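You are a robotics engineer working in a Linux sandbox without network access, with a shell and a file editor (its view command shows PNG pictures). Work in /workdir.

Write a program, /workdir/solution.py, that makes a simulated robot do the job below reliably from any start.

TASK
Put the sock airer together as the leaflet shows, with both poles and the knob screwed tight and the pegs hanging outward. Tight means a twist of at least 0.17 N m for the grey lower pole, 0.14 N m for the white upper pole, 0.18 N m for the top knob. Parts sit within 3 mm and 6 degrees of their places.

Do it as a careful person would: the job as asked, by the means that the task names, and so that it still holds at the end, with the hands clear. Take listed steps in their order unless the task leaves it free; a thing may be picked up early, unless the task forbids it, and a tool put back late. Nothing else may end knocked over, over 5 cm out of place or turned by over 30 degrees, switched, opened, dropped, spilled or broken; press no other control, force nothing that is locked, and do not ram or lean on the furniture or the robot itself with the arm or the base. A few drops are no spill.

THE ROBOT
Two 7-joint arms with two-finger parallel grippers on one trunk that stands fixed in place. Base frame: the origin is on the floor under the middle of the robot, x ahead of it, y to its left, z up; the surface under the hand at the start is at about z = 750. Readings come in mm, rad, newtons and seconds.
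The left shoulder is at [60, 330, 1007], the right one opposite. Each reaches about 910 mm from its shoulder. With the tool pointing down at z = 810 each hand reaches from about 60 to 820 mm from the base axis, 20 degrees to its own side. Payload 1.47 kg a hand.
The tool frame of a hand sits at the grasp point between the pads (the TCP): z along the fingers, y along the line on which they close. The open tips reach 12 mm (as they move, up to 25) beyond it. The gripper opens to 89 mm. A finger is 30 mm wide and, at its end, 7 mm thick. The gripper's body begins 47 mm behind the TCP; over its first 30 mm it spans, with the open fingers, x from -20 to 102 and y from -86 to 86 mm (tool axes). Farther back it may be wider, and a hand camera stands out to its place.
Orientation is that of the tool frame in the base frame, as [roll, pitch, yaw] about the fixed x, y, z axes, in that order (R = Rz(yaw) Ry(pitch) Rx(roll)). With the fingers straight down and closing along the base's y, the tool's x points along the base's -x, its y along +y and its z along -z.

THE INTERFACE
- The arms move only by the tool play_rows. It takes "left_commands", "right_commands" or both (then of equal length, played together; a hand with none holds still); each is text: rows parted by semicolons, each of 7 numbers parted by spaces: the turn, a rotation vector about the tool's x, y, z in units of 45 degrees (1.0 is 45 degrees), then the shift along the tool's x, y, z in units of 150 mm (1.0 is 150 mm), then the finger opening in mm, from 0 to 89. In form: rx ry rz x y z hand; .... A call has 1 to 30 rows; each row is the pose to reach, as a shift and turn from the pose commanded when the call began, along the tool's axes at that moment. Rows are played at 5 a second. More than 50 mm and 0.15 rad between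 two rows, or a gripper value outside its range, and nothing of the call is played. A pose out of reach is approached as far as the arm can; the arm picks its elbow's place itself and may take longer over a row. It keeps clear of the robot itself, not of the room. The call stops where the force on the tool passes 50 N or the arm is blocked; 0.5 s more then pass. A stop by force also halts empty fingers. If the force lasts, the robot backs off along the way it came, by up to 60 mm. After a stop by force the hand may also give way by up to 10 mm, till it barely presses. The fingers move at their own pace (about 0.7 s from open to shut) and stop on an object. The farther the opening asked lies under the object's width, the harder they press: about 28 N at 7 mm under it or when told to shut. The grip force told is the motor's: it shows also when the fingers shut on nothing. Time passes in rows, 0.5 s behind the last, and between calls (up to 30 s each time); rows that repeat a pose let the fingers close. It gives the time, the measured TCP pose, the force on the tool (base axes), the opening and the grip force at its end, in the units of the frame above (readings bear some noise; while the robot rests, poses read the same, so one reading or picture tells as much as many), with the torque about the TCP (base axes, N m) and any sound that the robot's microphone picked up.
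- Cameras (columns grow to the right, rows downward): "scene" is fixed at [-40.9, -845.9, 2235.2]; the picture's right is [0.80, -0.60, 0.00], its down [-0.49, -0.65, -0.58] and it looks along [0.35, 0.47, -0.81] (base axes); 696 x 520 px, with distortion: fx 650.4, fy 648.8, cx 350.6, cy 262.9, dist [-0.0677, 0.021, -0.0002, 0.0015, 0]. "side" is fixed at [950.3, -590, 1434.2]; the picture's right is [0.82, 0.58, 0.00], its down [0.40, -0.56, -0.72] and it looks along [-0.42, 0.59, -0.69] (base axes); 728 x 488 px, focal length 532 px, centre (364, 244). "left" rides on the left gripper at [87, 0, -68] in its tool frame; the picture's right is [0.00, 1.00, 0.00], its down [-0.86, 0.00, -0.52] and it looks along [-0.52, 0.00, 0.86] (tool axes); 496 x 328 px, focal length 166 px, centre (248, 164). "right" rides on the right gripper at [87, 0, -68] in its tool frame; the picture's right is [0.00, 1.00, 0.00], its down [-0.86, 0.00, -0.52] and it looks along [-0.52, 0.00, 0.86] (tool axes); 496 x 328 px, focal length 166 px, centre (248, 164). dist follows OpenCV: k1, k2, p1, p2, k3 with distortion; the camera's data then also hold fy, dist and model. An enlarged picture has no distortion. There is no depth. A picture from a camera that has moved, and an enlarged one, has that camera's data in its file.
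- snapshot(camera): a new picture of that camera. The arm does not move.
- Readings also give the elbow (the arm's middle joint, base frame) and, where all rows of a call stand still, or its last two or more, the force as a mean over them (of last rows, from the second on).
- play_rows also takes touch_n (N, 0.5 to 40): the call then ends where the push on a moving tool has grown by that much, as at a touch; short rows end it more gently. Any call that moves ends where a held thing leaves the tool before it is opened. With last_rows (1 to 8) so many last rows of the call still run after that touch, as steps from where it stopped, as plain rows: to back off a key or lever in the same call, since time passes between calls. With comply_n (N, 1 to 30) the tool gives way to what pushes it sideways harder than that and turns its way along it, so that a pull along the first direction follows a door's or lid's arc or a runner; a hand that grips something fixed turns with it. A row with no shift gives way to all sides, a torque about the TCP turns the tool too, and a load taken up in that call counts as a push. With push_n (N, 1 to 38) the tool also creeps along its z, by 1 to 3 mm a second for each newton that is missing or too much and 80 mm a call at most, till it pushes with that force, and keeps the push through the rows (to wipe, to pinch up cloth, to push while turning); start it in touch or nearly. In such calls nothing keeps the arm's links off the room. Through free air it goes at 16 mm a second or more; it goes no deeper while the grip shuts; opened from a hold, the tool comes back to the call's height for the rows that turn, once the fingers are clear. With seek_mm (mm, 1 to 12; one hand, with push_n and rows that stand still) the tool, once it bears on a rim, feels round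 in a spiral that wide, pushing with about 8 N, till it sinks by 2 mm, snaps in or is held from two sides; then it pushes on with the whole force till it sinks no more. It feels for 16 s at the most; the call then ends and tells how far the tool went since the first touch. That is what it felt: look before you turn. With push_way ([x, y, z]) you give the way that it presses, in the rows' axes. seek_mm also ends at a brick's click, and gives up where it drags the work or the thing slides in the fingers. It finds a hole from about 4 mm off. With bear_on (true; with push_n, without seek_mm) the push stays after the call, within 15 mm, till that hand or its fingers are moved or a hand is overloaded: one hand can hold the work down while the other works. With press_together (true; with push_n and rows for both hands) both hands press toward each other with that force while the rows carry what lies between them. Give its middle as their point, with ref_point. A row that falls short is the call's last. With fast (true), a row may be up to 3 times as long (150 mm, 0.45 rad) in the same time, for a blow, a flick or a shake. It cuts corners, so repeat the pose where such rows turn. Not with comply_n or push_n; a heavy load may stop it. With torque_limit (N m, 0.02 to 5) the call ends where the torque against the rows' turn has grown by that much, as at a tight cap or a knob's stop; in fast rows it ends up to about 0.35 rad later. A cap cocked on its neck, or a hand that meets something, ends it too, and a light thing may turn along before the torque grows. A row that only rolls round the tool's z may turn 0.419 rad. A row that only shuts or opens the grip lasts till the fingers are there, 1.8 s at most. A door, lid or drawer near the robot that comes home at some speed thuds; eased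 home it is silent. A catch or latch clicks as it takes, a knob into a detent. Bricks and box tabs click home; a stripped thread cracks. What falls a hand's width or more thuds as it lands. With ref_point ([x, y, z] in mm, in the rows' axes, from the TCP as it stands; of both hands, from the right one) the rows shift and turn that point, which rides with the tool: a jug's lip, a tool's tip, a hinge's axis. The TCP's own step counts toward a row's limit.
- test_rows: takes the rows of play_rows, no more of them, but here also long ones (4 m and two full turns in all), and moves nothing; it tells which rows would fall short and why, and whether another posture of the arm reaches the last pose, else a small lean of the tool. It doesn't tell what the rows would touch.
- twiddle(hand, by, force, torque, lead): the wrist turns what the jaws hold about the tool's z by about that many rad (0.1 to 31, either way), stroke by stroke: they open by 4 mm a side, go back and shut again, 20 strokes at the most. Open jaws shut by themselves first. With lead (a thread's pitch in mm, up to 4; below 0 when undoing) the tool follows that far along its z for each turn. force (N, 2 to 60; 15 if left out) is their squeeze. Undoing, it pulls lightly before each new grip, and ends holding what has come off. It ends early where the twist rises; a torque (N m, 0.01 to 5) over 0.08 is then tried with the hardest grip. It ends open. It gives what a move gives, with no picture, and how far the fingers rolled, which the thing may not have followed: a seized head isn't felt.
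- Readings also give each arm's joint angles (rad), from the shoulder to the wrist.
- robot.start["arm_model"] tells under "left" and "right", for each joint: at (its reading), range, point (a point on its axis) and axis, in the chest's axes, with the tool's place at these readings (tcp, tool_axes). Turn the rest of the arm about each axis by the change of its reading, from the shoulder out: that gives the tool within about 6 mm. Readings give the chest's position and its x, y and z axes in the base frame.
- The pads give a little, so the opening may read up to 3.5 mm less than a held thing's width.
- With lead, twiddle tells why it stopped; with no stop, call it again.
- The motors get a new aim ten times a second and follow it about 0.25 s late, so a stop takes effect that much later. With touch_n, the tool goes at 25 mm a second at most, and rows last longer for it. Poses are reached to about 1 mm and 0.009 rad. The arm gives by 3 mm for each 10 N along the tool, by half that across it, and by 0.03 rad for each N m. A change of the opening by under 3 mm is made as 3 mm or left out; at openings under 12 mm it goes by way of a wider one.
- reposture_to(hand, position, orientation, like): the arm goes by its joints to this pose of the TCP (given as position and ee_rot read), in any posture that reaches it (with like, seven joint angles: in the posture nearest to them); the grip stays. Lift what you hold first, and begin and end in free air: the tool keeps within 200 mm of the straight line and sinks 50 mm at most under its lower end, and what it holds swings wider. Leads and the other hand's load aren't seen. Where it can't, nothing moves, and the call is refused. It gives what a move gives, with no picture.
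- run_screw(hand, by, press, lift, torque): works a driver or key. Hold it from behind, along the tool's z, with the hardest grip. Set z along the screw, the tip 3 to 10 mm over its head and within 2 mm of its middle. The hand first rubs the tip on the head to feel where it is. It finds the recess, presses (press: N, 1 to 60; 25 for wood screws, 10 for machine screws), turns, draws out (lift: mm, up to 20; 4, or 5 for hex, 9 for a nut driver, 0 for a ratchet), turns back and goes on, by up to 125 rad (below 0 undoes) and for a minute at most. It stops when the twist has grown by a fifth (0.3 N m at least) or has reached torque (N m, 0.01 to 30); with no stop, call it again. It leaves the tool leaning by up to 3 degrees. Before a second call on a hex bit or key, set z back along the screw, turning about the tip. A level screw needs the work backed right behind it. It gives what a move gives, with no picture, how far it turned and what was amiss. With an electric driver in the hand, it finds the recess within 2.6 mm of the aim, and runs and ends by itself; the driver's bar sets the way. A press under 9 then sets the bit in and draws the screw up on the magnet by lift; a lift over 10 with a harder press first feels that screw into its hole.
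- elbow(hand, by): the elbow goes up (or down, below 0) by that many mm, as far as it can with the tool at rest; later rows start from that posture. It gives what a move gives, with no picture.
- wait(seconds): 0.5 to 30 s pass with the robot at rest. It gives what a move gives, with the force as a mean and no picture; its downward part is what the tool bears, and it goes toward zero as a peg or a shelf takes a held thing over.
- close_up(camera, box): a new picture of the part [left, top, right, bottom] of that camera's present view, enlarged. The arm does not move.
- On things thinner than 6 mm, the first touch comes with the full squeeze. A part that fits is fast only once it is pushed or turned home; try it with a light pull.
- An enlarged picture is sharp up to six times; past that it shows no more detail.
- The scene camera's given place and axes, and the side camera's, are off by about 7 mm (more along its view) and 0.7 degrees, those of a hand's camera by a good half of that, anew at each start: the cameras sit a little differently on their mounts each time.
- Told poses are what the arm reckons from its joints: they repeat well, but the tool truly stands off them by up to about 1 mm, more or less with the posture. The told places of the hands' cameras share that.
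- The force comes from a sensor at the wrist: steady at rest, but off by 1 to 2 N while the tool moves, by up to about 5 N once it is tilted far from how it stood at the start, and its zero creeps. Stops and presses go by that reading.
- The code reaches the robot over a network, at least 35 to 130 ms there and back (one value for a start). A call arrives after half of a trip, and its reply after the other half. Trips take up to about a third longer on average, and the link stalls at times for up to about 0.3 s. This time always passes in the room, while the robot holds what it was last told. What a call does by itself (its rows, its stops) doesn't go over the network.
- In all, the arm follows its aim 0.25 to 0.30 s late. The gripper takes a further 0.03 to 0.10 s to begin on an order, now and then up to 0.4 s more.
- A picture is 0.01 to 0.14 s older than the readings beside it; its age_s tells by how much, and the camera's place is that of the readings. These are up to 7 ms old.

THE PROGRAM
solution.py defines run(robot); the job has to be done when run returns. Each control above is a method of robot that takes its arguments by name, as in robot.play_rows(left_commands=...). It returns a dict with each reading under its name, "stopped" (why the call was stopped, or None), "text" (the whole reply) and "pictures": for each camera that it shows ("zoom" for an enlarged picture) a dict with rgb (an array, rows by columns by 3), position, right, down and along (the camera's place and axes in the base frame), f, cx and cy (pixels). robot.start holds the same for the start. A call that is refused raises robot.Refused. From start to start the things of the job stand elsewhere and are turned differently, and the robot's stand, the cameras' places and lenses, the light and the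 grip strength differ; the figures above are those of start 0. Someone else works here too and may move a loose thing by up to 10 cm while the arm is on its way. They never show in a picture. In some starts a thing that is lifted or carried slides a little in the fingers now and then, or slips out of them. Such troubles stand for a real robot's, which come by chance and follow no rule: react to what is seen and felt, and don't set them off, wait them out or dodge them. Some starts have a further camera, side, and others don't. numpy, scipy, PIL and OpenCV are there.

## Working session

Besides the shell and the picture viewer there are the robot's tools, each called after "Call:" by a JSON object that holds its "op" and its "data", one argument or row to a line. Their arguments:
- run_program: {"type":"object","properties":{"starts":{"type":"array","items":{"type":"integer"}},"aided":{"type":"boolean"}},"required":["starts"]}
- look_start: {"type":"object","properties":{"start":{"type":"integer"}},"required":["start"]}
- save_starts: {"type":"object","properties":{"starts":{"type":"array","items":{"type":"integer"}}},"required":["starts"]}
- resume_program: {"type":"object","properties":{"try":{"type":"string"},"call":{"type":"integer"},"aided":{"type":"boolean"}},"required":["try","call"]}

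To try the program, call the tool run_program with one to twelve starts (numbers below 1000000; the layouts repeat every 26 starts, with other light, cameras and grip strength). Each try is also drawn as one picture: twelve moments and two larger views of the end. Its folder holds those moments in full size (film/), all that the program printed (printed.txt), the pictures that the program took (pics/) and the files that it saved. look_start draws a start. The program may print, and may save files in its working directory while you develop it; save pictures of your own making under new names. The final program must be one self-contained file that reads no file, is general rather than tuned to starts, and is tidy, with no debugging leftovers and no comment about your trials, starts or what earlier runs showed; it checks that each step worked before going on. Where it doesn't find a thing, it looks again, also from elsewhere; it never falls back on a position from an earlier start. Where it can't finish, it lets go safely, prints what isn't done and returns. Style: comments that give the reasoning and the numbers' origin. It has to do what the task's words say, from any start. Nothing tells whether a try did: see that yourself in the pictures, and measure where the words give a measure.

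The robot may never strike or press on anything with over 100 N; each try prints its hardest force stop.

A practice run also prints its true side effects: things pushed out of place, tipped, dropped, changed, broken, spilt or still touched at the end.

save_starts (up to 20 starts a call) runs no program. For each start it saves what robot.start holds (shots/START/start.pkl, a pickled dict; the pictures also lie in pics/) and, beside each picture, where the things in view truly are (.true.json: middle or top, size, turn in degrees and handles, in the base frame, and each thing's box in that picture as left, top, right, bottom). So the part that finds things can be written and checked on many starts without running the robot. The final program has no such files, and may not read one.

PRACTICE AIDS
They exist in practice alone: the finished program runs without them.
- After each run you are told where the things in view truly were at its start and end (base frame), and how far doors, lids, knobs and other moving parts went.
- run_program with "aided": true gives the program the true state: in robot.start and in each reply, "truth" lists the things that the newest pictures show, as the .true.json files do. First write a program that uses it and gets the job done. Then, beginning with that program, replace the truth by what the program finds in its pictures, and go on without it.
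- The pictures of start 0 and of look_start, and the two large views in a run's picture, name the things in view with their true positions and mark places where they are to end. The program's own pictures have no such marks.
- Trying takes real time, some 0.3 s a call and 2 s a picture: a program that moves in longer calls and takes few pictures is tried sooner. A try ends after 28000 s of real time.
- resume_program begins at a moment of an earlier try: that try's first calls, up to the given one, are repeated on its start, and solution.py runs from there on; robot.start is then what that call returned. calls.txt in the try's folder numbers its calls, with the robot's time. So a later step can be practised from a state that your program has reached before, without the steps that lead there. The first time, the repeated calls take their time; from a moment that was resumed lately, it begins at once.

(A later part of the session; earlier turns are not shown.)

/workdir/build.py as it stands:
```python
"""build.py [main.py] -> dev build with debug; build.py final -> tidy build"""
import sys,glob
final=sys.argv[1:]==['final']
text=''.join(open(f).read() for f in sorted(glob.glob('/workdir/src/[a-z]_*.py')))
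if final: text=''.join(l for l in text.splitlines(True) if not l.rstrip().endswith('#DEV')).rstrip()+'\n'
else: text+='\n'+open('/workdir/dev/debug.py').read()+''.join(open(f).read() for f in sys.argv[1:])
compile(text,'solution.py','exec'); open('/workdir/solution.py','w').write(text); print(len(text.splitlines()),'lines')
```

View /workdir/pics/a.png

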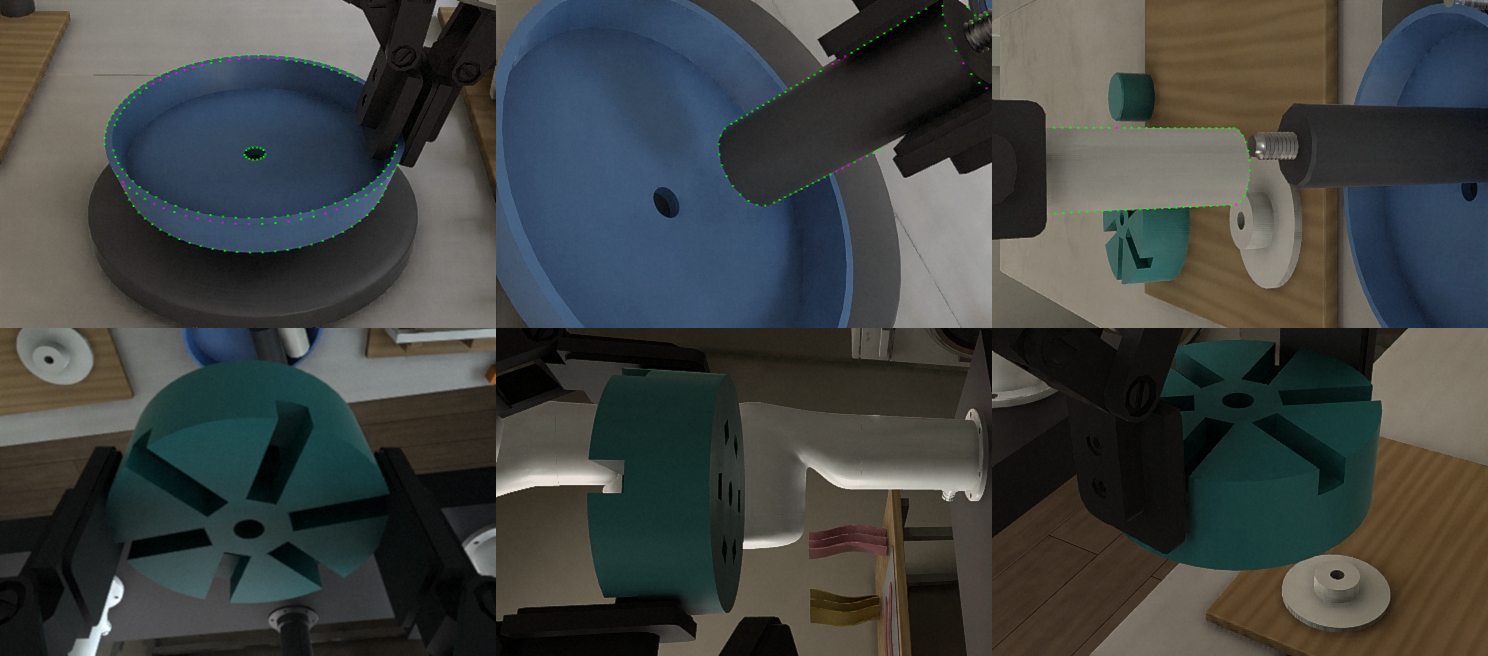

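```bash
cd /workdir && wc -l src/*.py dev/*.py build.py && cat src/a_geom.py src/b_shapes.py
```

```text
  287 src/a_geom.py
  118 src/b_shapes.py
  317 src/c_vision.py
  169 src/d_robot.py
  163 src/e_scene.py
   51 src/f_grasps.py
   87 src/g_survey.py
   47 src/h_handle.py
   43 dev/base0.py
   23 dev/debug.py
   38 dev/kin0.py
  107 dev/mock.py
   46 dev/t.py
   91 dev/tools.py
   26 dev/x1.py
   29 dev/x2.py
   31 dev/x3.py
   58 dev/xlib.py
    7 build.py
 1738 total
import functools
import itertools
import math

import cv2
import numpy as np
from scipy.spatial.transform import Rotation

cv2.setNumThreads(1)

# ----------------------------------------------------------------------------------------
# Poses: 4 x 4 matrices, in mm.
# ----------------------------------------------------------------------------------------
DEG = np.pi / 180
X, Y, Z = np.eye(3)


def pose(p=(0, 0, 0), R=None):
    T = np.eye(4)
    T[:3, 3] = p
    if R is not None:
        T[:3, :3] = R
    return T


def shift(x=0.0, y=0.0, z=0.0):
    return pose((x, y, z))


def turn(vector):
    return pose(R=cv2.Rodrigues(np.asarray(vector, float))[0])


def turn_of(T):
    return Rotation.from_matrix(T[:3, :3]).as_rotvec()


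def inv(T):
    return pose(-T[:3, :3].T @ T[:3, 3], T[:3, :3].T)


def apply(T, points):
    return np.asarray(points, float) @ T[:3, :3].T + T[:3, 3]


def norm(v):
    return np.sqrt(np.sum(np.square(v), axis=-1))


def unit(v):
    return np.asarray(v, float) / (norm(v)[..., None] + 1e-12)


def dot(a, b):
    return np.sum(a * b, axis=-1)


def cross(a, b):
    """np.cross without its overhead, which would dominate the inner loops."""
    return a[..., (1, 2, 0)] * b[..., (2, 0, 1)] - a[..., (2, 0, 1)] * b[..., (1, 2, 0)]


def angle(a, b):
    return np.arccos(np.clip(dot(unit(a), unit(b)), -1, 1))


def wrap(a, period=2 * np.pi):
    return (a + period / 2) % period - period / 2


def heading(T):
    return np.arctan2(T[1, 0], T[0, 0])


def frame_zy(p, z, y):
    """The pose at p with that z axis, and with its y axis as near to y as can be."""
    z = unit(z)
    x = unit(cross(np.asarray(y, float), z))
    return pose(p, np.column_stack([x, cross(z, x), z]))


def swing(a, b):
    """The shortest turn that takes direction a to direction b."""
    return turn(unit(cross(a, b) + 1e-9 * X) * angle(a, b))


def between(A, B, share):
    T = A @ turn(turn_of(inv(A) @ B) * share)
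    T[:3, 3] += (B[:3, 3] - A[:3, 3]) * share
    return T


def apart(A, B):
    """Distance and angle between two poses."""
    return math.dist(A[:3, 3], B[:3, 3]), math.acos(min(1, max(-1, (np.vdot(A[:3, :3], B[:3, :3]) - 1) / 2)))


def ramp(v, low, high):
    return np.clip((v - low) / (high - low), 0, 1)


def circle(n):
    a = (np.arange(n) + 0.5) * 2 * np.pi / n
    return np.column_stack([np.cos(a), np.sin(a), np.zeros(n)])


# ----------------------------------------------------------------------------------------
# Shapes: convex blocks (for hiding and clearance) and points along edges (for measuring).
# ----------------------------------------------------------------------------------------
class Shape:
    def __init__(self, name, tint=None, step=2.0):
        self.name, self.tint, self.step = name, tint, step
        self.blocks = []    # (corners, face normals, face offsets)
        self.tubes = []     # (radius, z0, z1) of round sides, whose outline depends on the view
        self.edges = []     # rows of point, tangent, the two faces' normals, radius of rounding

    def edge(self, points, tangent, face1, face2, rounding=0.0):
        points, tangent, face1, face2 = np.broadcast_arrays(points, tangent, face1, face2)
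        core = points - rounding * (face1 + face2) / (1 + dot(face1, face2))[:, None]
        self.edges.append(np.column_stack([core, tangent, face1, face2, np.full(len(core), rounding)]))
        return self

    def line(self, a, b, face1, face2, rounding=0.0):
        a, b = np.asarray(a, float), np.asarray(b, float)
        length, n = norm(b - a), int(norm(b - a) / self.step + 0.71)
        along = rounding + (np.arange(n) + 0.5) / max(n, 1) * (length - 2 * rounding)
        return self.edge(a + along[:, None] * unit(b - a), unit(b - a), face1, face2, rounding)

    def ring(self, radius, z, up, out=1, rounding=0.0):
        """A circular edge between a face that looks up or down and one that looks out or in."""
        way = circle(max(16, 4 * int(radius / self.step + 0.71)))
        return self.edge(way * radius + z * Z, cross(Z, way), up * Z, out * way, rounding)

    def prism(self, outline, low, high, T=np.eye(4), rounding=0.0, edges=True):
        """A convex outline, counter-clockwise in T's x and y, drawn out along T's z."""
        outline, up = np.asarray(outline, float), T[:3, 2]
        under, over = (apply(T, np.column_stack([outline, np.full(len(outline), z)])) for z in (low, high))
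        sides = unit(cross(np.roll(under, -1, 0) - under, up))
        self.blocks.append((np.vstack([under, over]), np.vstack([sides, up, -up]),
                            np.r_[dot(sides, under), up @ over[0], -up @ under[0]]))
        for i in range(len(outline) if edges else 0):
            self.line(under[i - 1], under[i], sides[i - 1], -up, rounding)
            self.line(over[i - 1], over[i], sides[i - 1], up, rounding)
            if sides[i - 1] @ sides[i] < 0.8:
                self.line(under[i], over[i], sides[i - 1], sides[i], rounding)
        return self

    def box(self, x0, x1, y0, y1, z0, z1, **more):
        (x0, x1), (y0, y1) = sorted((x0, x1)), sorted((y0, y1))
        return self.prism([(x0, y0), (x1, y0), (x1, y1), (x0, y1)], z0, z1, **more)

    def tube(self, radius, z0, z1, rounding=0.0):
        self.tubes.append((radius, z0 + rounding, z1 - rounding))
        return self.ring(radius, z0, -1, 1, rounding).ring(radius, z1, 1, 1, rounding)

    def drum(self, radius, z0, z1, rounding=0.0):
        outline = circle(8 if radius < 6 else 12 if radius < 20 else 24)[:, :2] * radius
        return self.prism(outline, z0, z1, edges=False).tube(radius, z0, z1, rounding)

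    def join(self):
        """Drops those of the edges so far that lie on or in another block, as they do not show."""
        e = self.done().table
        sharp = e[:, :3] + e[:, 12:] * (e[:, 6:9] + e[:, 9:12]) / (1 + dot(e[:, 6:9], e[:, 9:12]))[:, None]
        for a, b in ((e[:, 6:9], e[:, 9:12]), (e[:, 9:12], e[:, 6:9])):
            sharp[self.distance(sharp + 0.15 * a - 0.1 * b) <= 0] = np.nan
        self.edges = [e[~np.isnan(sharp[:, 0])]]
        return self.done()

    def done(self):
        self.corners = np.vstack([b[0] for b in self.blocks])
        self.normals = np.vstack([b[1] for b in self.blocks]).astype(np.float32)
        self.offsets = np.concatenate([b[2] for b in self.blocks]).astype(np.float32)
        self.firsts = np.cumsum([0] + [len(b[2]) for b in self.blocks[:-1]])
        self.low, self.high = self.corners.min(0), self.corners.max(0)
        self.middle = (self.low + self.high) / 2
        self.radius = norm(self.corners - self.middle).max()
        self.table = np.vstack(self.edges + [np.empty((0, 13))])
        return self

    def wire(self):
        """Points along all the blocks' edges: where convex blocks meet, an edge of one is in the other."""
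        points = []
        for corners, _, _ in self.blocks:
            under, over = np.split(corners, 2)
            for a, b in (*zip(under, over), *zip(under, np.roll(under, 1, 0)), *zip(over, np.roll(over, 1, 0))):
                points.append(np.linspace(a, b, int(norm(b - a) / (2 * self.step)) + 2))
        return np.unique(np.vstack(points).round(2), axis=0)

    def distance(self, points):
        """Distance of points from the shape, below 0 inside; too short, if anything, at corners."""
        if not len(points):
            return np.empty(0)
        over = self.normals @ points.T.astype(np.float32) - self.offsets[:, None]
        return np.maximum.reduceat(over, self.firsts).min(0)

    def entry(self, eye, points, until=1.0, grow=0.0):
        """At what share of their way the rays from eye to points enter the shape; until, if not by then."""
        gap = (self.offsets + grow - self.normals @ eye).astype(np.float32)[:, None]
        rate = self.normals @ (points - eye).T.astype(np.float32)
        rate[rate == 0] = 1e-9
        at = gap / rate
        enter = np.maximum.reduceat(np.where(rate < 0, at, 0), self.firsts)
        leave = np.minimum.reduceat(np.where(rate > 0, at, until), self.firsts)
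        return np.where(enter < leave, enter, until).min(0)

    def crosses(self, eye, points, until=1.0, grow=0.0):
        return self.entry(eye, points, until, grow) < until

    def outline(self, eye):
        """Edge points that show from eye: place, tangent, outward way, whether on the silhouette."""
        e = self.table
        core, tangent, face1, face2 = e[:, :3], e[:, 3:6], e[:, 6:9], e[:, 9:12]
        sight = unit(eye - core)
        front1, front2 = dot(face1, sight), dot(face2, sight)
        out = unit(cross(tangent, sight))
        out *= np.sign(dot(out, face1 + face2) + 1e-9)[:, None]
        contour = (front1 > 0) != (front2 > 0)
        # A crease next to a face seen nearly edge on cannot be told from the contour beside it.
        shown = (contour | (np.minimum(front1, front2) > 0.2)) & (np.abs(dot(tangent, sight)) < 0.96)
        places = [core + e[:, 12:] * np.where(contour[:, None], out, unit(face1 + face2))]
        tangents, outs, contours, shows = [tangent], [out], [contour], [shown]
        far = max(norm(eye[:2]), 1e-6)
        for (radius, z0, z1), side in itertools.product(self.tubes, (-1, 1)):
            a = np.arctan2(eye[1], eye[0]) + side * np.arccos(min(1, radius / far))
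            way, n = np.array([np.cos(a), np.sin(a), 0]), int((z1 - z0) / min(self.step, 2) + 0.71)
            places.append(way * radius + np.outer(z0 + (np.arange(n) + 0.5) * (z1 - z0) / max(n, 1), Z))
            tangents.append(np.tile(Z, (n, 1)))
            outs.append(np.tile(way, (n, 1)))
            contours.append(np.ones(n, bool))
            shows.append(np.full(n, far > radius and far > 0.2 * norm(eye)))
        places, tangents, outs, contours, shown = map(np.concatenate, (places, tangents, outs, contours, shows))
        beside = (places + 0.9 * outs * contours[:, None] + 1.5 * unit(eye - places))[shown]
        outer = contours.copy()
        outer[shown] &= ~self.crosses(eye, beside, until=9.0)
        shown[shown] = ~self.crosses(eye, beside)
        return places, tangents, outs, outer, shown


class Frame:
    """A pose that a fit may adjust."""

    def __init__(self, T):
        self.T = np.array(T, float)


class Body(Frame):
    """A shape at a pose: in the base frame, or in that of a carrier (a hand)."""

    def __init__(self, shape, T, carrier=None):
        super().__init__(T)
        self.shape, self.carrier = shape, carrier
        self.quality = 0.0

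    @property
    def world(self):
        return self.T if self.carrier is None else self.carrier.T @ self.T

    @property
    def middle(self):
        return apply(self.world, self.shape.middle)

    def distance(self, points, far=40.0):
        local = apply(inv(self.world), points)
        near = ((local > self.shape.low - far) & (local < self.shape.high + far)).all(1)
        d = np.full(len(local), far)
        d[near] = np.minimum(far, self.shape.distance(local[near]))
        return d

    def gap(self, other, far=40.0):
        if norm(self.middle - other.middle) > self.shape.radius + other.shape.radius + far:
            return far
        return min(a.distance(apply(b.world, b.shape.wire), far).min() for a, b in ((self, other), (other, self)))

    def entry(self, eye, points, grow=1.0):
        sight, to_middle = points - eye, self.middle - eye
        nearest = sight * np.clip(sight @ to_middle / dot(sight, sight), 0, 1)[:, None]
        near, shares = norm(nearest - to_middle) < self.shape.radius + grow, np.ones(len(points), np.float32)
        if near.any():
            back = inv(self.world)
            shares[near] = self.shape.entry(apply(back, eye), apply(back, points[near]), grow=grow)
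        return shares

    def hides(self, eye, points, grow=1.0):
        return self.entry(eye, points - unit(points - eye) * 4 * grow, grow) < 1


# ----------------------------------------------------------------------------------------
# The things. Their sizes were measured on enlarged pictures; a part's z is up as it is fitted.
# ----------------------------------------------------------------------------------------
TABLE_Z = 750.0
BOARD_THICK = 8.0
ACROSS = pose(R=np.column_stack([Y, Z, X]))     # for outlines drawn in y and z
SIXTHS = [turn(Z * k * 60 * DEG) for k in range(6)]


def with_stud(shape, z0, z1):
    """An M8 stud with a chamfered end."""
    shape.prism(circle(8)[:, :2] * 4.1, z0, z1 - 1, edges=False).ring(2.95, z1, 1)
    shape.tubes.append((4.09, z0 + 1, z1 - 2))
    return shape.done()


def make_foot():
    s = Shape("foot", "dark", 3).prism(circle(24)[:, :2] * 74, 0, 13.5, edges=False)
    return with_stud(s.ring(74.85, 0, -1, 1, 2.9).ring(74.85, 13.6, 1, 1, 1.8), 14, 34)


def make_dish():
    s = Shape("dish", "blue", 3).prism(circle(24)[:, :2] * 56, 0, 3, edges=False)
    for k in range(18):
        s.prism([(54, 0), (55.5, 0), (59.8, 18), (58, 18)], -10, 10, turn(Z * k * 20 * DEG) @ ACROSS, edges=False)
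    return s.ring(56.5, 0, -1).ring(61.05, 18, 1).ring(57.9, 18, 1, -1).ring(4.35, 3.5, 1, -1).done()


def make_hub():
    s = Shape("hub", "teal").prism(circle(24)[:, :2] * 40, 0, 28, edges=False).ring(40, 0, -1).ring(4.4, 28, 1, -1)
    s.tubes.append((40, 0, 16))
    a = np.linspace(9, 51, 12) * DEG
    for T in SIXTHS:
        out, side, way = T[:3, 0], T[:3, 1], apply(T, np.column_stack([np.cos(a), np.sin(a), 0 * a]))
        s.edge(way * 40 + 28 * Z, cross(Z, way), Z, way).line(*apply(T, [(12.1, -4, 28), (12.1, 4, 28)]), Z, out)
        for k in (-1, 1):
            s.line(*apply(T, [(13, 4.3 * k, 28), (39, 4.3 * k, 28)]), Z, -k * side)
    return s.done()


def make_arm():
    """x runs outward from the hook's middle; z is 0 on the bar's underside."""
    s = Shape("arm", "white").box(-2.9, 103.9, -4, 4, 0, 9.8, rounding=0.6)
    return s.box(-2.9, 3, -4, 4, -18, 0, rounding=0.6).box(95.1, 100.9, -2.9, 2.9, 9.8, 24.8, rounding=0.6).join()


def make_peg():
    """The origin is in the square socket's lower mouth; the clip is on the +x side."""
    s = Shape("peg", "orange", 1.5).box(-6.5, 6.5, -6.5, 6.5, 0, 15.9, rounding=0.6)
    s.box(6.5, 13, -3.8, 3.8, 5.5, 11.9, rounding=0.6)
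    jaw = [(2.7, -41.3), (4.2, -39.3), (4.95, -15)]
    s.prism(jaw + [(-y, z) for y, z in jaw[::-1]], 12, 21.9, ACROSS, 0.4)
    for k in (1, -1):
        s.prism([(0.3 * k, -15), (4.95 * k, -15), (8.4 * k, 17.85), (5.85 * k, 17.85)][::k], 12, 21.9, ACROSS, 0.4)
    s.join()
    for (z, up), (u, v) in itertools.product(((0, -Z), (15.9, Z)), ((X, Y), (Y, X), (-X, Y), (-Y, X))):
        s.line(3.55 * u - 3 * v + z * Z, 3.55 * u + 3 * v + z * Z, up, -u)
    return s.done()


def make_rack():
    """The origin is under the middle of the six arms, which lie 50 mm apart and point along -y."""
    s = Shape("rack", "wood", 4).box(-160, 160, -184, 66, 0, 8).box(-145, 145, -125, -113, 8, 54.5)
    s.box(-145, 145, 28.5, 38.5, 8, 28).box(-145, 145, -29, -19, 8, 28)
    for x in range(-125, 126, 50):
        s.box(x - 3, x + 3, -122, -116, 54.5, 69, edges=False)
        for k in (-1, 1):
            s.box(x + 5 * k, x + 11 * k, 28.5, 38.5, 28, 34, edges=False)
    return s.join()


def tip_of(opening):
    """How far the fingertips reach beyond the TCP: they swing on 55 mm links, 12 mm open, 25 at most."""
    return np.sqrt(55.0 ** 2 - (opening / 2 - 9) ** 2) - 29.9


@functools.cache
def gripper(opening, whole=True):
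    """The hand in the tool frame, or its fingers alone."""
    s, y, z = Shape("hand", "dark", 2.5), opening / 2, tip_of(opening)
    for k in (1, -1):
        s.box(-16, 16, k * y, k * (y + 6.5), z - 38, z, edges=False)
        s.box(-10, 10, k * (y + 6), k * (y + 13), z - 38, z - 7, edges=False)
        links = [(y + 2, z - 37), (13, -72), (46, -90), (y + 50 - opening ** 2 / 900, z - 61 - opening / 5.5),
                 (y + 19, z - 39)]
        s.prism([(k * a, b) for a, b in links][::k], -15, 15, ACROSS, edges=False)
    if not whole:
        return s.done()
    sideways = pose(R=np.column_stack([X, Z, -Y]))
    s.prism([(24, -47), (-24, -47), (-39, -150), (39, -150)], -51, 51, sideways, edges=False)
    s.prism([(90, -50), (70, -62), (30, -115), (36, -130), (98, -90), (110, -72)], -16, 16, sideways, edges=False)
    return s.box(-60, -30, -19, 19, -140, -83, edges=False).done()


def fingertips(opening):
    """The straight parts of the fingertips' outline, as the hand's own camera sees them."""
    s, y, z = Shape("fingertips", "dark", 1.5), opening / 2 + 0.12, tip_of(opening)
    for k in (1, -1):
        s.box(-10, 10, k * (y + 1), k * (y + 3), z - 30, z - 8, edges=False)
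        s.line((-11, k * y, z - 1.25), (11, k * y, z - 1.25), Z, -k * Y)
        s.line((-14.6, k * y, z - 30), (-14.6, k * y, z - 5), -X, -k * Y)
        s.line((16, k * (y + 5.94), z - 13), (16, k * (y + 5.94), z - 5), X, k * Y)
        s.edge([(14.9, k * (y + a), z - 1.15) for a in np.linspace(2.7, 5.1, 6)], Y, X, Z)
    return s.done()


FOOT, DISH, HUB, ARM, PEG, RACK = make_foot(), make_dish(), make_hub(), make_arm(), make_peg(), make_rack()
LOWER = with_stud(Shape("grey pole", "dark").drum(11.9, 0, 70, 0.5), 70, 83)
UPPER = with_stud(Shape("white pole", "white").drum(11, 0, 64, 0.5), 64, 122)
DISC = Shape("lock disc", "white").drum(34, 0, 4).drum(14, 4, 16).join().ring(4.4, 16, 1, -1).done()
KNOB = Shape("knob", "teal").drum(15.3, 0, 20).done()
BOARD = Shape("board", "wood", 5).box(-160, 160, -125, 125, 0, BOARD_THICK).done()
LEAFLET = Shape("leaflet", "white", 6).box(2, 299, -210, 210, -1, 1, T=turn(-60 * DEG * Y)).done()     # A3, on a stand
# Room to keep out of: the trolley behind the board and the laundry behind the rack, from their middles.
TROLLEY = Shape("trolley", step=20).box(150, 600, 130, 520, 0, 800, edges=False).done()
LAUNDRY = Shape("laundry", step=20).box(175, 600, -700, -245, 0, 110, edges=False).done()
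```

```bash
cd /workdir && cat src/c_vision.py
```

```text
# ----------------------------------------------------------------------------------------
# Measuring: the shapes' edges are fitted to the edges in pictures.
# ----------------------------------------------------------------------------------------
def tint_of(rgb, tint):
    """How much white-balanced colours are like a part of that tint, and unlike what it lies on."""
    r, g, b = (rgb[..., i] + 4.0 for i in range(3))
    if tint == "orange":        # gloss pales a peg to the saturation of wood, but it stays redder
        return ramp(1 - g / r - np.clip(0.5 - 0.46 * b / r, 0.16, 0.33), -0.02, 0.015) * ramp(r, 20, 30)
    if tint == "teal":
        return ramp(1 - r / g, 0.22, 0.40) * ramp(g / b, 0.75, 0.88) * ramp(g, 14, 24)
    if tint == "blue":
        return ramp(1 - r / b, 0.28, 0.42) * ramp(b / g, 1.15, 1.30) * ramp(b, 20, 32)
    if tint == "warm":
        return ramp(1 - b / r, 0.22, 0.34) * ramp(1 - g / r, 0.1, 0.17) * ramp(r, 20, 30)
    if tint == "wood":
        return ramp(1 - b / r, 0.15, 0.35)
    return 0.8 * (np.log(b) if tint == "white" else -np.log(r))


class View:
    """A picture, with the pose of the hand (station) and of the camera on that hand (mount)."""

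    def __init__(self, picture, station, mount, gains=1.0, own=()):
        self.rgb, self.gains = picture["rgb"], np.float32(gains)
        self.f, self.centre = picture["f"], np.array([picture["cx"], picture["cy"]]) - 0.5
        self.size = np.array(self.rgb.shape[1::-1])
        self.station, self.mount, self.own = station, mount, list(own)
        self.smooth = cv2.GaussianBlur(self.rgb.astype(np.float32), (0, 0), 0.9) * self.gains
        self.tint = functools.cache(lambda tint: tint_of(self.smooth, tint).astype(np.float32))
        self.clear = functools.cache(lambda others: 1 - self.cover([*self.own, *others], 1))

    @property
    def camera(self):
        return self.station.T @ self.mount.T

    @property
    def eye(self):
        return self.camera[:3, 3]

    def project(self, points):
        c = apply(inv(self.camera), points)
        return self.centre + self.f * c[..., :2] / np.maximum(c[..., 2:], 1.0)

    def inside(self, pixels, border=2):
        return ((pixels > border) & (pixels < self.size - 1 - border)).all(-1)

    def ray(self, pixels):
        xy = (np.asarray(pixels, float) - self.centre) / self.f
        return unit(np.concatenate([xy, np.ones_like(xy[..., :1])], -1)) @ self.camera[:3, :3].T

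    def on_level(self, pixels, z):
        way = self.ray(pixels)
        return self.eye + way * (z - self.eye[2]) / np.minimum(way[..., 2:], -1e-3)

    def cover(self, bodies, grow=0):
        """A mask of the pixels that the bodies take up."""
        mask = np.zeros(self.rgb.shape[:2], np.uint8)
        for body in bodies:
            for corners, _, _ in body.shape.blocks:
                points = apply(body.world, corners)
                if apply(inv(self.camera), points)[:, 2].min() > 5:
                    cv2.fillConvexPoly(mask, cv2.convexHull(np.int32(self.project(points) * 4)), 1, shift=2)
        return cv2.dilate(mask, np.ones((2 * grow + 1,) * 2, np.uint8)).astype(np.float32)

    def mask(self, tint, others):
        """Where a part of that tint shows. Off the boards, a warm patch is a peg unless it is wide: the floor."""
        if tint != "orange":
            return self.tint(tint)
        wood = self.cover([body for body in others if body.shape.tint == "wood"], 2 + int(self.f / 200))
        n = int(22 * self.f / max(self.eye[2] - TABLE_Z, 150))
        floor = cv2.dilate(cv2.erode(self.tint("warm") * (1 - wood) * (1 - self.tint(tint)), np.ones((n, n))),
                           np.ones((2 * n, 2 * n)))
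        return np.maximum(self.tint(tint), self.tint("warm") * (1 - wood) * (floor < 0.3))

    def hidden(self, points, others=()):
        eye, hidden = self.eye, np.zeros(len(points), bool)
        for body in [*self.own, *others]:
            hidden |= body.hides(eye, points)
        return hidden

    def behind(self, points, others):
        """As hidden, for very many points: by way of a coarse picture of distances."""
        grid = np.stack(np.meshgrid(*(np.arange(0, n, 4) for n in self.size)), -1)
        eye, ends = self.eye, self.eye + 2000 * self.ray(grid.reshape(-1, 2))
        depth = 2000 * np.min([body.entry(eye, ends) for body in [*self.own, *others]], 0).reshape(grid.shape[:2])
        return norm(points - eye) > sample(depth, self.project(points) / 4) + 3


def sample(image, pixels):
    flat = np.resize(pixels.astype(np.float32), (pixels.size // 512 + 1, 256, 2))
    values = cv2.remap(image, flat, None, cv2.INTER_LINEAR, borderMode=cv2.BORDER_REPLICATE)
    return values.reshape(-1, *image.shape[2:])[:pixels.size // 2].reshape(pixels.shape[:-1] + image.shape[2:])


def lattice(low, high, step):
    return np.stack(np.meshgrid(*(np.arange(a, b + 1e-6, step) for a, b in zip(low, high)), indexing="ij"), -1)


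def best_views(views, point, radius):
    """Of each station's views, the sharpest that shows the surroundings of a point."""
    best, around = {}, point + radius * circle(6)
    for view in sorted(views, key=lambda v: (v.inside(v.project(around)).sum(), v.f)):
        if view.inside(view.project(point)):
            best[view.station] = view
    return list(best.values())


def find_edges(body, view, reach, others):
    """Looks for each visible edge point of body within reach (mm) across its expected place.

    Gives the points, the pixels that a mm's shift of each moves it across its edge, how many
    pixels off the edge was found, a weight (0: none found), and whether it is on the silhouette.
    """
    W, C = body.world, view.camera
    places, tangents, outs, outer, shown = body.shape.outline(apply(inv(W), C[:3, 3]))
    points = apply(W, places)
    pixels = view.project(points)
    shown &= view.inside(pixels, 4)
    shown[shown] = ~view.hidden(points[shown], [o for o in others if o is not body])
    points, pixels, outer = points[shown], pixels[shown], outer[shown]
    if not len(points):
        return None
    along = unit(view.project(points + 0.1 * tangents[shown] @ W[:3, :3].T) - pixels)
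    across = along[:, ::-1] * (1, -1)
    across *= np.sign(dot(across, view.project(points + 0.1 * outs[shown] @ W[:3, :3].T) - pixels))[:, None]
    c = apply(inv(C), points)
    scale = view.f / c[:, 2]
    lever = np.column_stack([across, -dot(across, c[:, :2]) / c[:, 2]]) * scale[:, None] @ C[:3, :3].T

    span = max(2.0, reach * np.median(scale))
    steps = np.arange(-int(span) - 4, int(span) + 5)
    strip = pixels[:, None] + across[:, None] * steps[:, None]
    colours = sum(sample(view.smooth, strip + along[:, None] * k) for k in (-1.5, 0, 1.5)) / 3
    change = norm(colours[:, 3:-1] - colours[:, 1:-3])
    contrast = change / (colours[:, 2:-2].mean(-1) + 25)
    tint = tint_of(colours, body.shape.tint)
    fall = np.clip(tint[:, :-4] - tint[:, 4:], 0, 0.6) * outer[:, None]
    peak = (change[:, 1:-1] >= change[:, :-2]) & (change[:, 1:-1] > change[:, 2:]) & (contrast[:, 1:-1] > 0.03)
    strength = (np.minimum(contrast, 0.2) * (1 + 10 * fall))[:, 1:-1] * peak
    best = np.argmax(strength * np.exp(-np.square(steps[3:-3] / span)), 1)
    rows = np.arange(len(best))
    before, top, after = (change[rows, best + k] for k in range(3))
    off = steps[3:-3][best] + np.clip(0.5 * (before - after) / (before - 2 * top + after - 1e-6), -0.5, 0.5)
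    weight = ramp(strength[rows, best], 0.02, 0.12) * np.where(outer, 1.0, 0.4)
    body.shown, body.across = shown, across  #DEV
    return points, lever, off, weight, outer


def fit(bodies, views, free, reaches=(6, 4, 2.5, 1.5, 1, 0.7), others=()):
    """Adjusts frames by least squares till the bodies' edges lie on those in the views.

    free maps each frame to how far off it may be: (rad, mm), or six values for its own axes.
    Each body's quality becomes the share of its visible edges that were found in their place.
    """
    slots = {frame: slice(6 * i, 6 * i + 6) for i, frame in enumerate(free)}
    began = {frame: inv(frame.T) for frame in free}
    prior = np.concatenate([np.repeat(s, 6 // len(s)) for s in free.values()] + [[]]) ** -2.0
    for reach in (*reaches, None):
        drift = np.concatenate([np.r_[turn_of(began[f] @ f.T), (began[f] @ f.T)[:3, 3]] for f in free] + [[]])
        A, b = np.diag(prior), -prior * drift
        for body in bodies:
            hits, seen = 0.0, 0.0
            for view in views:
                found = find_edges(body, view, reach or 0.7, [*bodies, *others])
                if found is None:
                    continue
                points, lever, off, weight, outer = found
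                per_mm = norm(lever)
                hits += np.sum(np.where(outer, 1, 0.4) * (weight > 0.05) * (np.abs(off) < 0.8 + 0.3 * per_mm))
                seen += np.sum(np.where(outer, 1, 0.4))
                if reach is None:
                    continue
                # Neighbouring points share their errors, so each counts as good to 0.4 mm only.
                weight = weight / (1 + np.square(off / (0.3 + 0.3 * reach * per_mm))) ** 2
                weight /= np.square(0.4 * per_mm) + 0.5
                J = np.zeros((len(off), len(b)))
                for frame, W, sign in ((body, body.world, 1), (view.station, view.station.T, -1),
                                       (view.mount, view.camera, -1),
                                       (body.carrier, body.carrier and body.carrier.T, 1)):
                    if frame in slots:
                        R = W[:3, :3]
                        J[:, slots[frame]] += sign * np.hstack([cross(points - W[:3, 3], lever) @ R, lever @ R])
                A += J.T @ (J * weight[:, None])
                b += J.T @ (weight * off)
            body.quality, body.seen = hits / (seen + 5), seen
        if reach is not None and free:
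            step = np.linalg.solve(A, b)
            for frame, slot in slots.items():
                frame.T = frame.T @ pose(step[slot][3:]) @ turn(step[slot][:3])
    return min(body.quality for body in bodies)


def sweep(shape, lies, views, low, high, others=(), step=3.0, most=5):
    """Likely poses of a shape: slides it, in each of the lies, over the area from low to high (x, y),
    and ranks the places by how much the tint falls across its silhouette."""
    grid = np.stack(np.meshgrid(*[np.arange(-8, 9) * step] * 2, [0.0]), -1).reshape(-1, 1, 3)
    places, found = [np.arange(a + 8 * step, b + 8 * step, 17 * step) for a, b in zip(low, high)], []
    for x, y in itertools.product(*places):
        near = grid + (x, y, TABLE_Z + 15)
        if shape.tint in ("teal", "blue") and max(sample(v.tint(shape.tint), v.project(near)).max() for v in views) < 0.5:
            continue
        for lie in lies:
            T, total, count = shift(x, y) @ lie, 0.0, 0.0
            for view in views:
                points, _, outs, outer, shown = shape.outline(apply(inv(T), view.eye))
                some = np.flatnonzero(outer & shown)
                some = some[np.linspace(0, len(some) - 1, 36).astype(int)]
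                inner, beyond = (view.project(grid + apply(T, points[some] + k * step * outs[some])) for k in (-1, 1))
                tint, clear = view.tint(shape.tint), view.clear(tuple(others))
                valid = sample(clear, beyond) * sample(clear, inner) * view.inside(beyond)
                total += (ramp(sample(tint, inner) - sample(tint, beyond), 0.02, 0.2) * valid).mean(1)
                count += valid.mean(1)
            score = total / (count + 0.3)
            found.append((score.max(), pose(grid[score.argmax(), 0]) @ T))
    found.sort(key=lambda f: -f[0])
    return found[:most]


def carve(shape, views, middle, span, others, most=10):
    """Likely poses, in any lie, of a brightly tinted shape within span of middle.

    Each point of space scores by how many of the views show the tint there. Random poses are
    bred till the shape's inside covers the best-scoring points.
    """
    random, step = np.random.default_rng(0), shape.radius / 20
    low, high = middle - span - shape.radius, middle + span + shape.radius
    low[2] = max(low[2], TABLE_Z - 2 * step)
    space = lattice(low, high, step)
    points, worth = space.reshape(-1, 3), 0.0
    for view in views:
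        pixels = view.project(points)
        tinted = sample(view.mask(shape.tint, others), pixels)
        claimed = sample(view.cover([o for o in others if o.shape.tint == shape.tint]), pixels) > 0.5
        worth = worth + np.where(claimed | view.behind(points, others) | ~view.inside(pixels), 0.3, 2.5 * tinted - 1.5)
    worth, hopeful = worth / len(views), np.flatnonzero(worth > 0)
    worth[points[:, 2] < TABLE_Z - 1] = -1.5
    for body in others:
        worth[hopeful[body.distance(points[hopeful], 1) < -1]] = -1.5
    seeds = points[worth > 0.5 * worth.max() + 0.2]
    if not len(seeds):
        return []
    worth = np.pad(worth.reshape(space.shape[:3]), 1, constant_values=-1.5)
    inside = random.uniform(shape.low, shape.high, (4000, 3))
    inside = inside[np.abs(shape.distance(inside) + 0.9) < 0.6][:130] - shape.middle

    def score(places, turns):
        cells = ((inside @ turns.transpose(0, 2, 1) + places[:, None] - low) / step + 1.5).astype(int)
        return worth.flat[np.ravel_multi_index(cells.T, worth.shape, mode="clip")].mean(0)

    places = seeds[random.integers(len(seeds), size=12000)] + random.normal(0, step, (12000, 3))
    turns = Rotation.random(len(places), random_state=random).as_matrix()
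    scores = score(places, turns)
    for keep, spread in ((300, 1), (200, 0.8), (150, 0.6), (100, 0.45), (80, 0.3), (60, 0.2), (60, 0.12)):
        kept = np.argsort(-scores)[:keep].repeat(24)
        change = random.normal(0, spread, (len(kept), 6)) * (np.arange(len(kept)) % 24 > 0)[:, None]
        places = places[kept] + change[:, :3] * shape.radius / 12
        turns = turns[kept] @ Rotation.from_rotvec(change[:, 3:] * (0.15, 0.15, 0.4)).as_matrix()
        scores = score(places, turns)
        best = scores.reshape(keep, 24).argmax(1) + 24 * np.arange(keep)
        places, turns, scores = places[best], turns[best], scores[best]
    found = []
    for i in np.argsort(-scores):
        T = pose(places[i], turns[i]) @ pose(-shape.middle)
        if all(far > shape.radius / 6 or turned > 0.45 for far, turned in (apart(T, other) for _, other in found)):
            found.append((scores[i], T))
    return found[:most]


def find_tinted(shape, views, low, high, others, most):
    """The parts of a brightly tinted shape in an area, however they lie.

    Points of space that look tinted from every station mark where to search. Each part that is
    found accounts for its pixels, so that parts that touch are told apart.
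    """
    points = lattice((*low, TABLE_Z + 3), (*high, TABLE_Z + 75), shape.radius / 8).reshape(-1, 3)
    stations = list({view.station: 0 for view in views})
    views = [(stations.index(view.station), view) for view in sorted(views, key=lambda v: v.f)]
    votes, shown = np.zeros((2, len(stations), len(points)), bool)
    for i, view in views:
        pixels = view.project(points)
        inside = view.inside(pixels)
        mask = cv2.dilate(cv2.blur(view.mask(shape.tint, others), (2, 2)), np.ones((3, 3)))
        votes[i, inside], shown[i, inside] = sample(mask, pixels[inside]) > 0.6, True
    some = votes.sum(0) >= 2
    points, votes, shown = points[some], votes[:, some], shown[:, some]
    for i, view in dict(views).items():
        votes &= votes[i] | ~shown[i] | view.hidden(points, others)

    found, known = [], [body for body in others if body.shape.tint == shape.tint]
    for _ in range(most + 4):
        for i, view in views if known else ():
            pixels = view.project(points)
            votes[i] &= ~view.inside(pixels) | (sample(view.cover(known, 2 + int(view.f / 300)), pixels) < 0.5)
        alive = votes.sum(0) >= 2
        if alive.sum() < 10 or len(found) == most:
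            break
        cloud, weight = points[alive], votes[:, alive].sum(0) ** 2
        groups = norm(cloud[::len(cloud) // 300 + 1, None] - cloud) < 0.8 * shape.radius
        group = groups[np.argmax(groups @ weight)]
        middle = weight[group] @ cloud[group] / weight[group].sum()
        near = best_views([view for _, view in views], middle, 0.8 * shape.radius)
        around = [body for body in [*others, *found] if norm(body.middle - middle) < body.shape.radius + 200]
        guesses, known = carve(shape, near, middle, 0.6 * shape.radius, around), []
        guesses = [(score, Body(shape, T)) for score, T in guesses if score > max(0.4, guesses[0][0] - 0.2)]
        for _, body in guesses:
            fit([body], near, {body: (0.3, 4)}, (3, 2, 1.5), around)
        guesses.sort(key=lambda guess: -guess[0] / 2 - guess[1].quality)
        for _, body in guesses[:3]:
            fit([body], near, {body: (0.3, 4)}, (3, 2, 2, 1.5, 1, 1, 0.7), around)
        if guesses:
            known = [max(guesses[:3], key=lambda guess: guess[0] / 2 + guess[1].quality)[1]]
            found += known
        else:
            votes[:, norm(points - middle) < 0.8 * shape.radius] = False
    return found
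```

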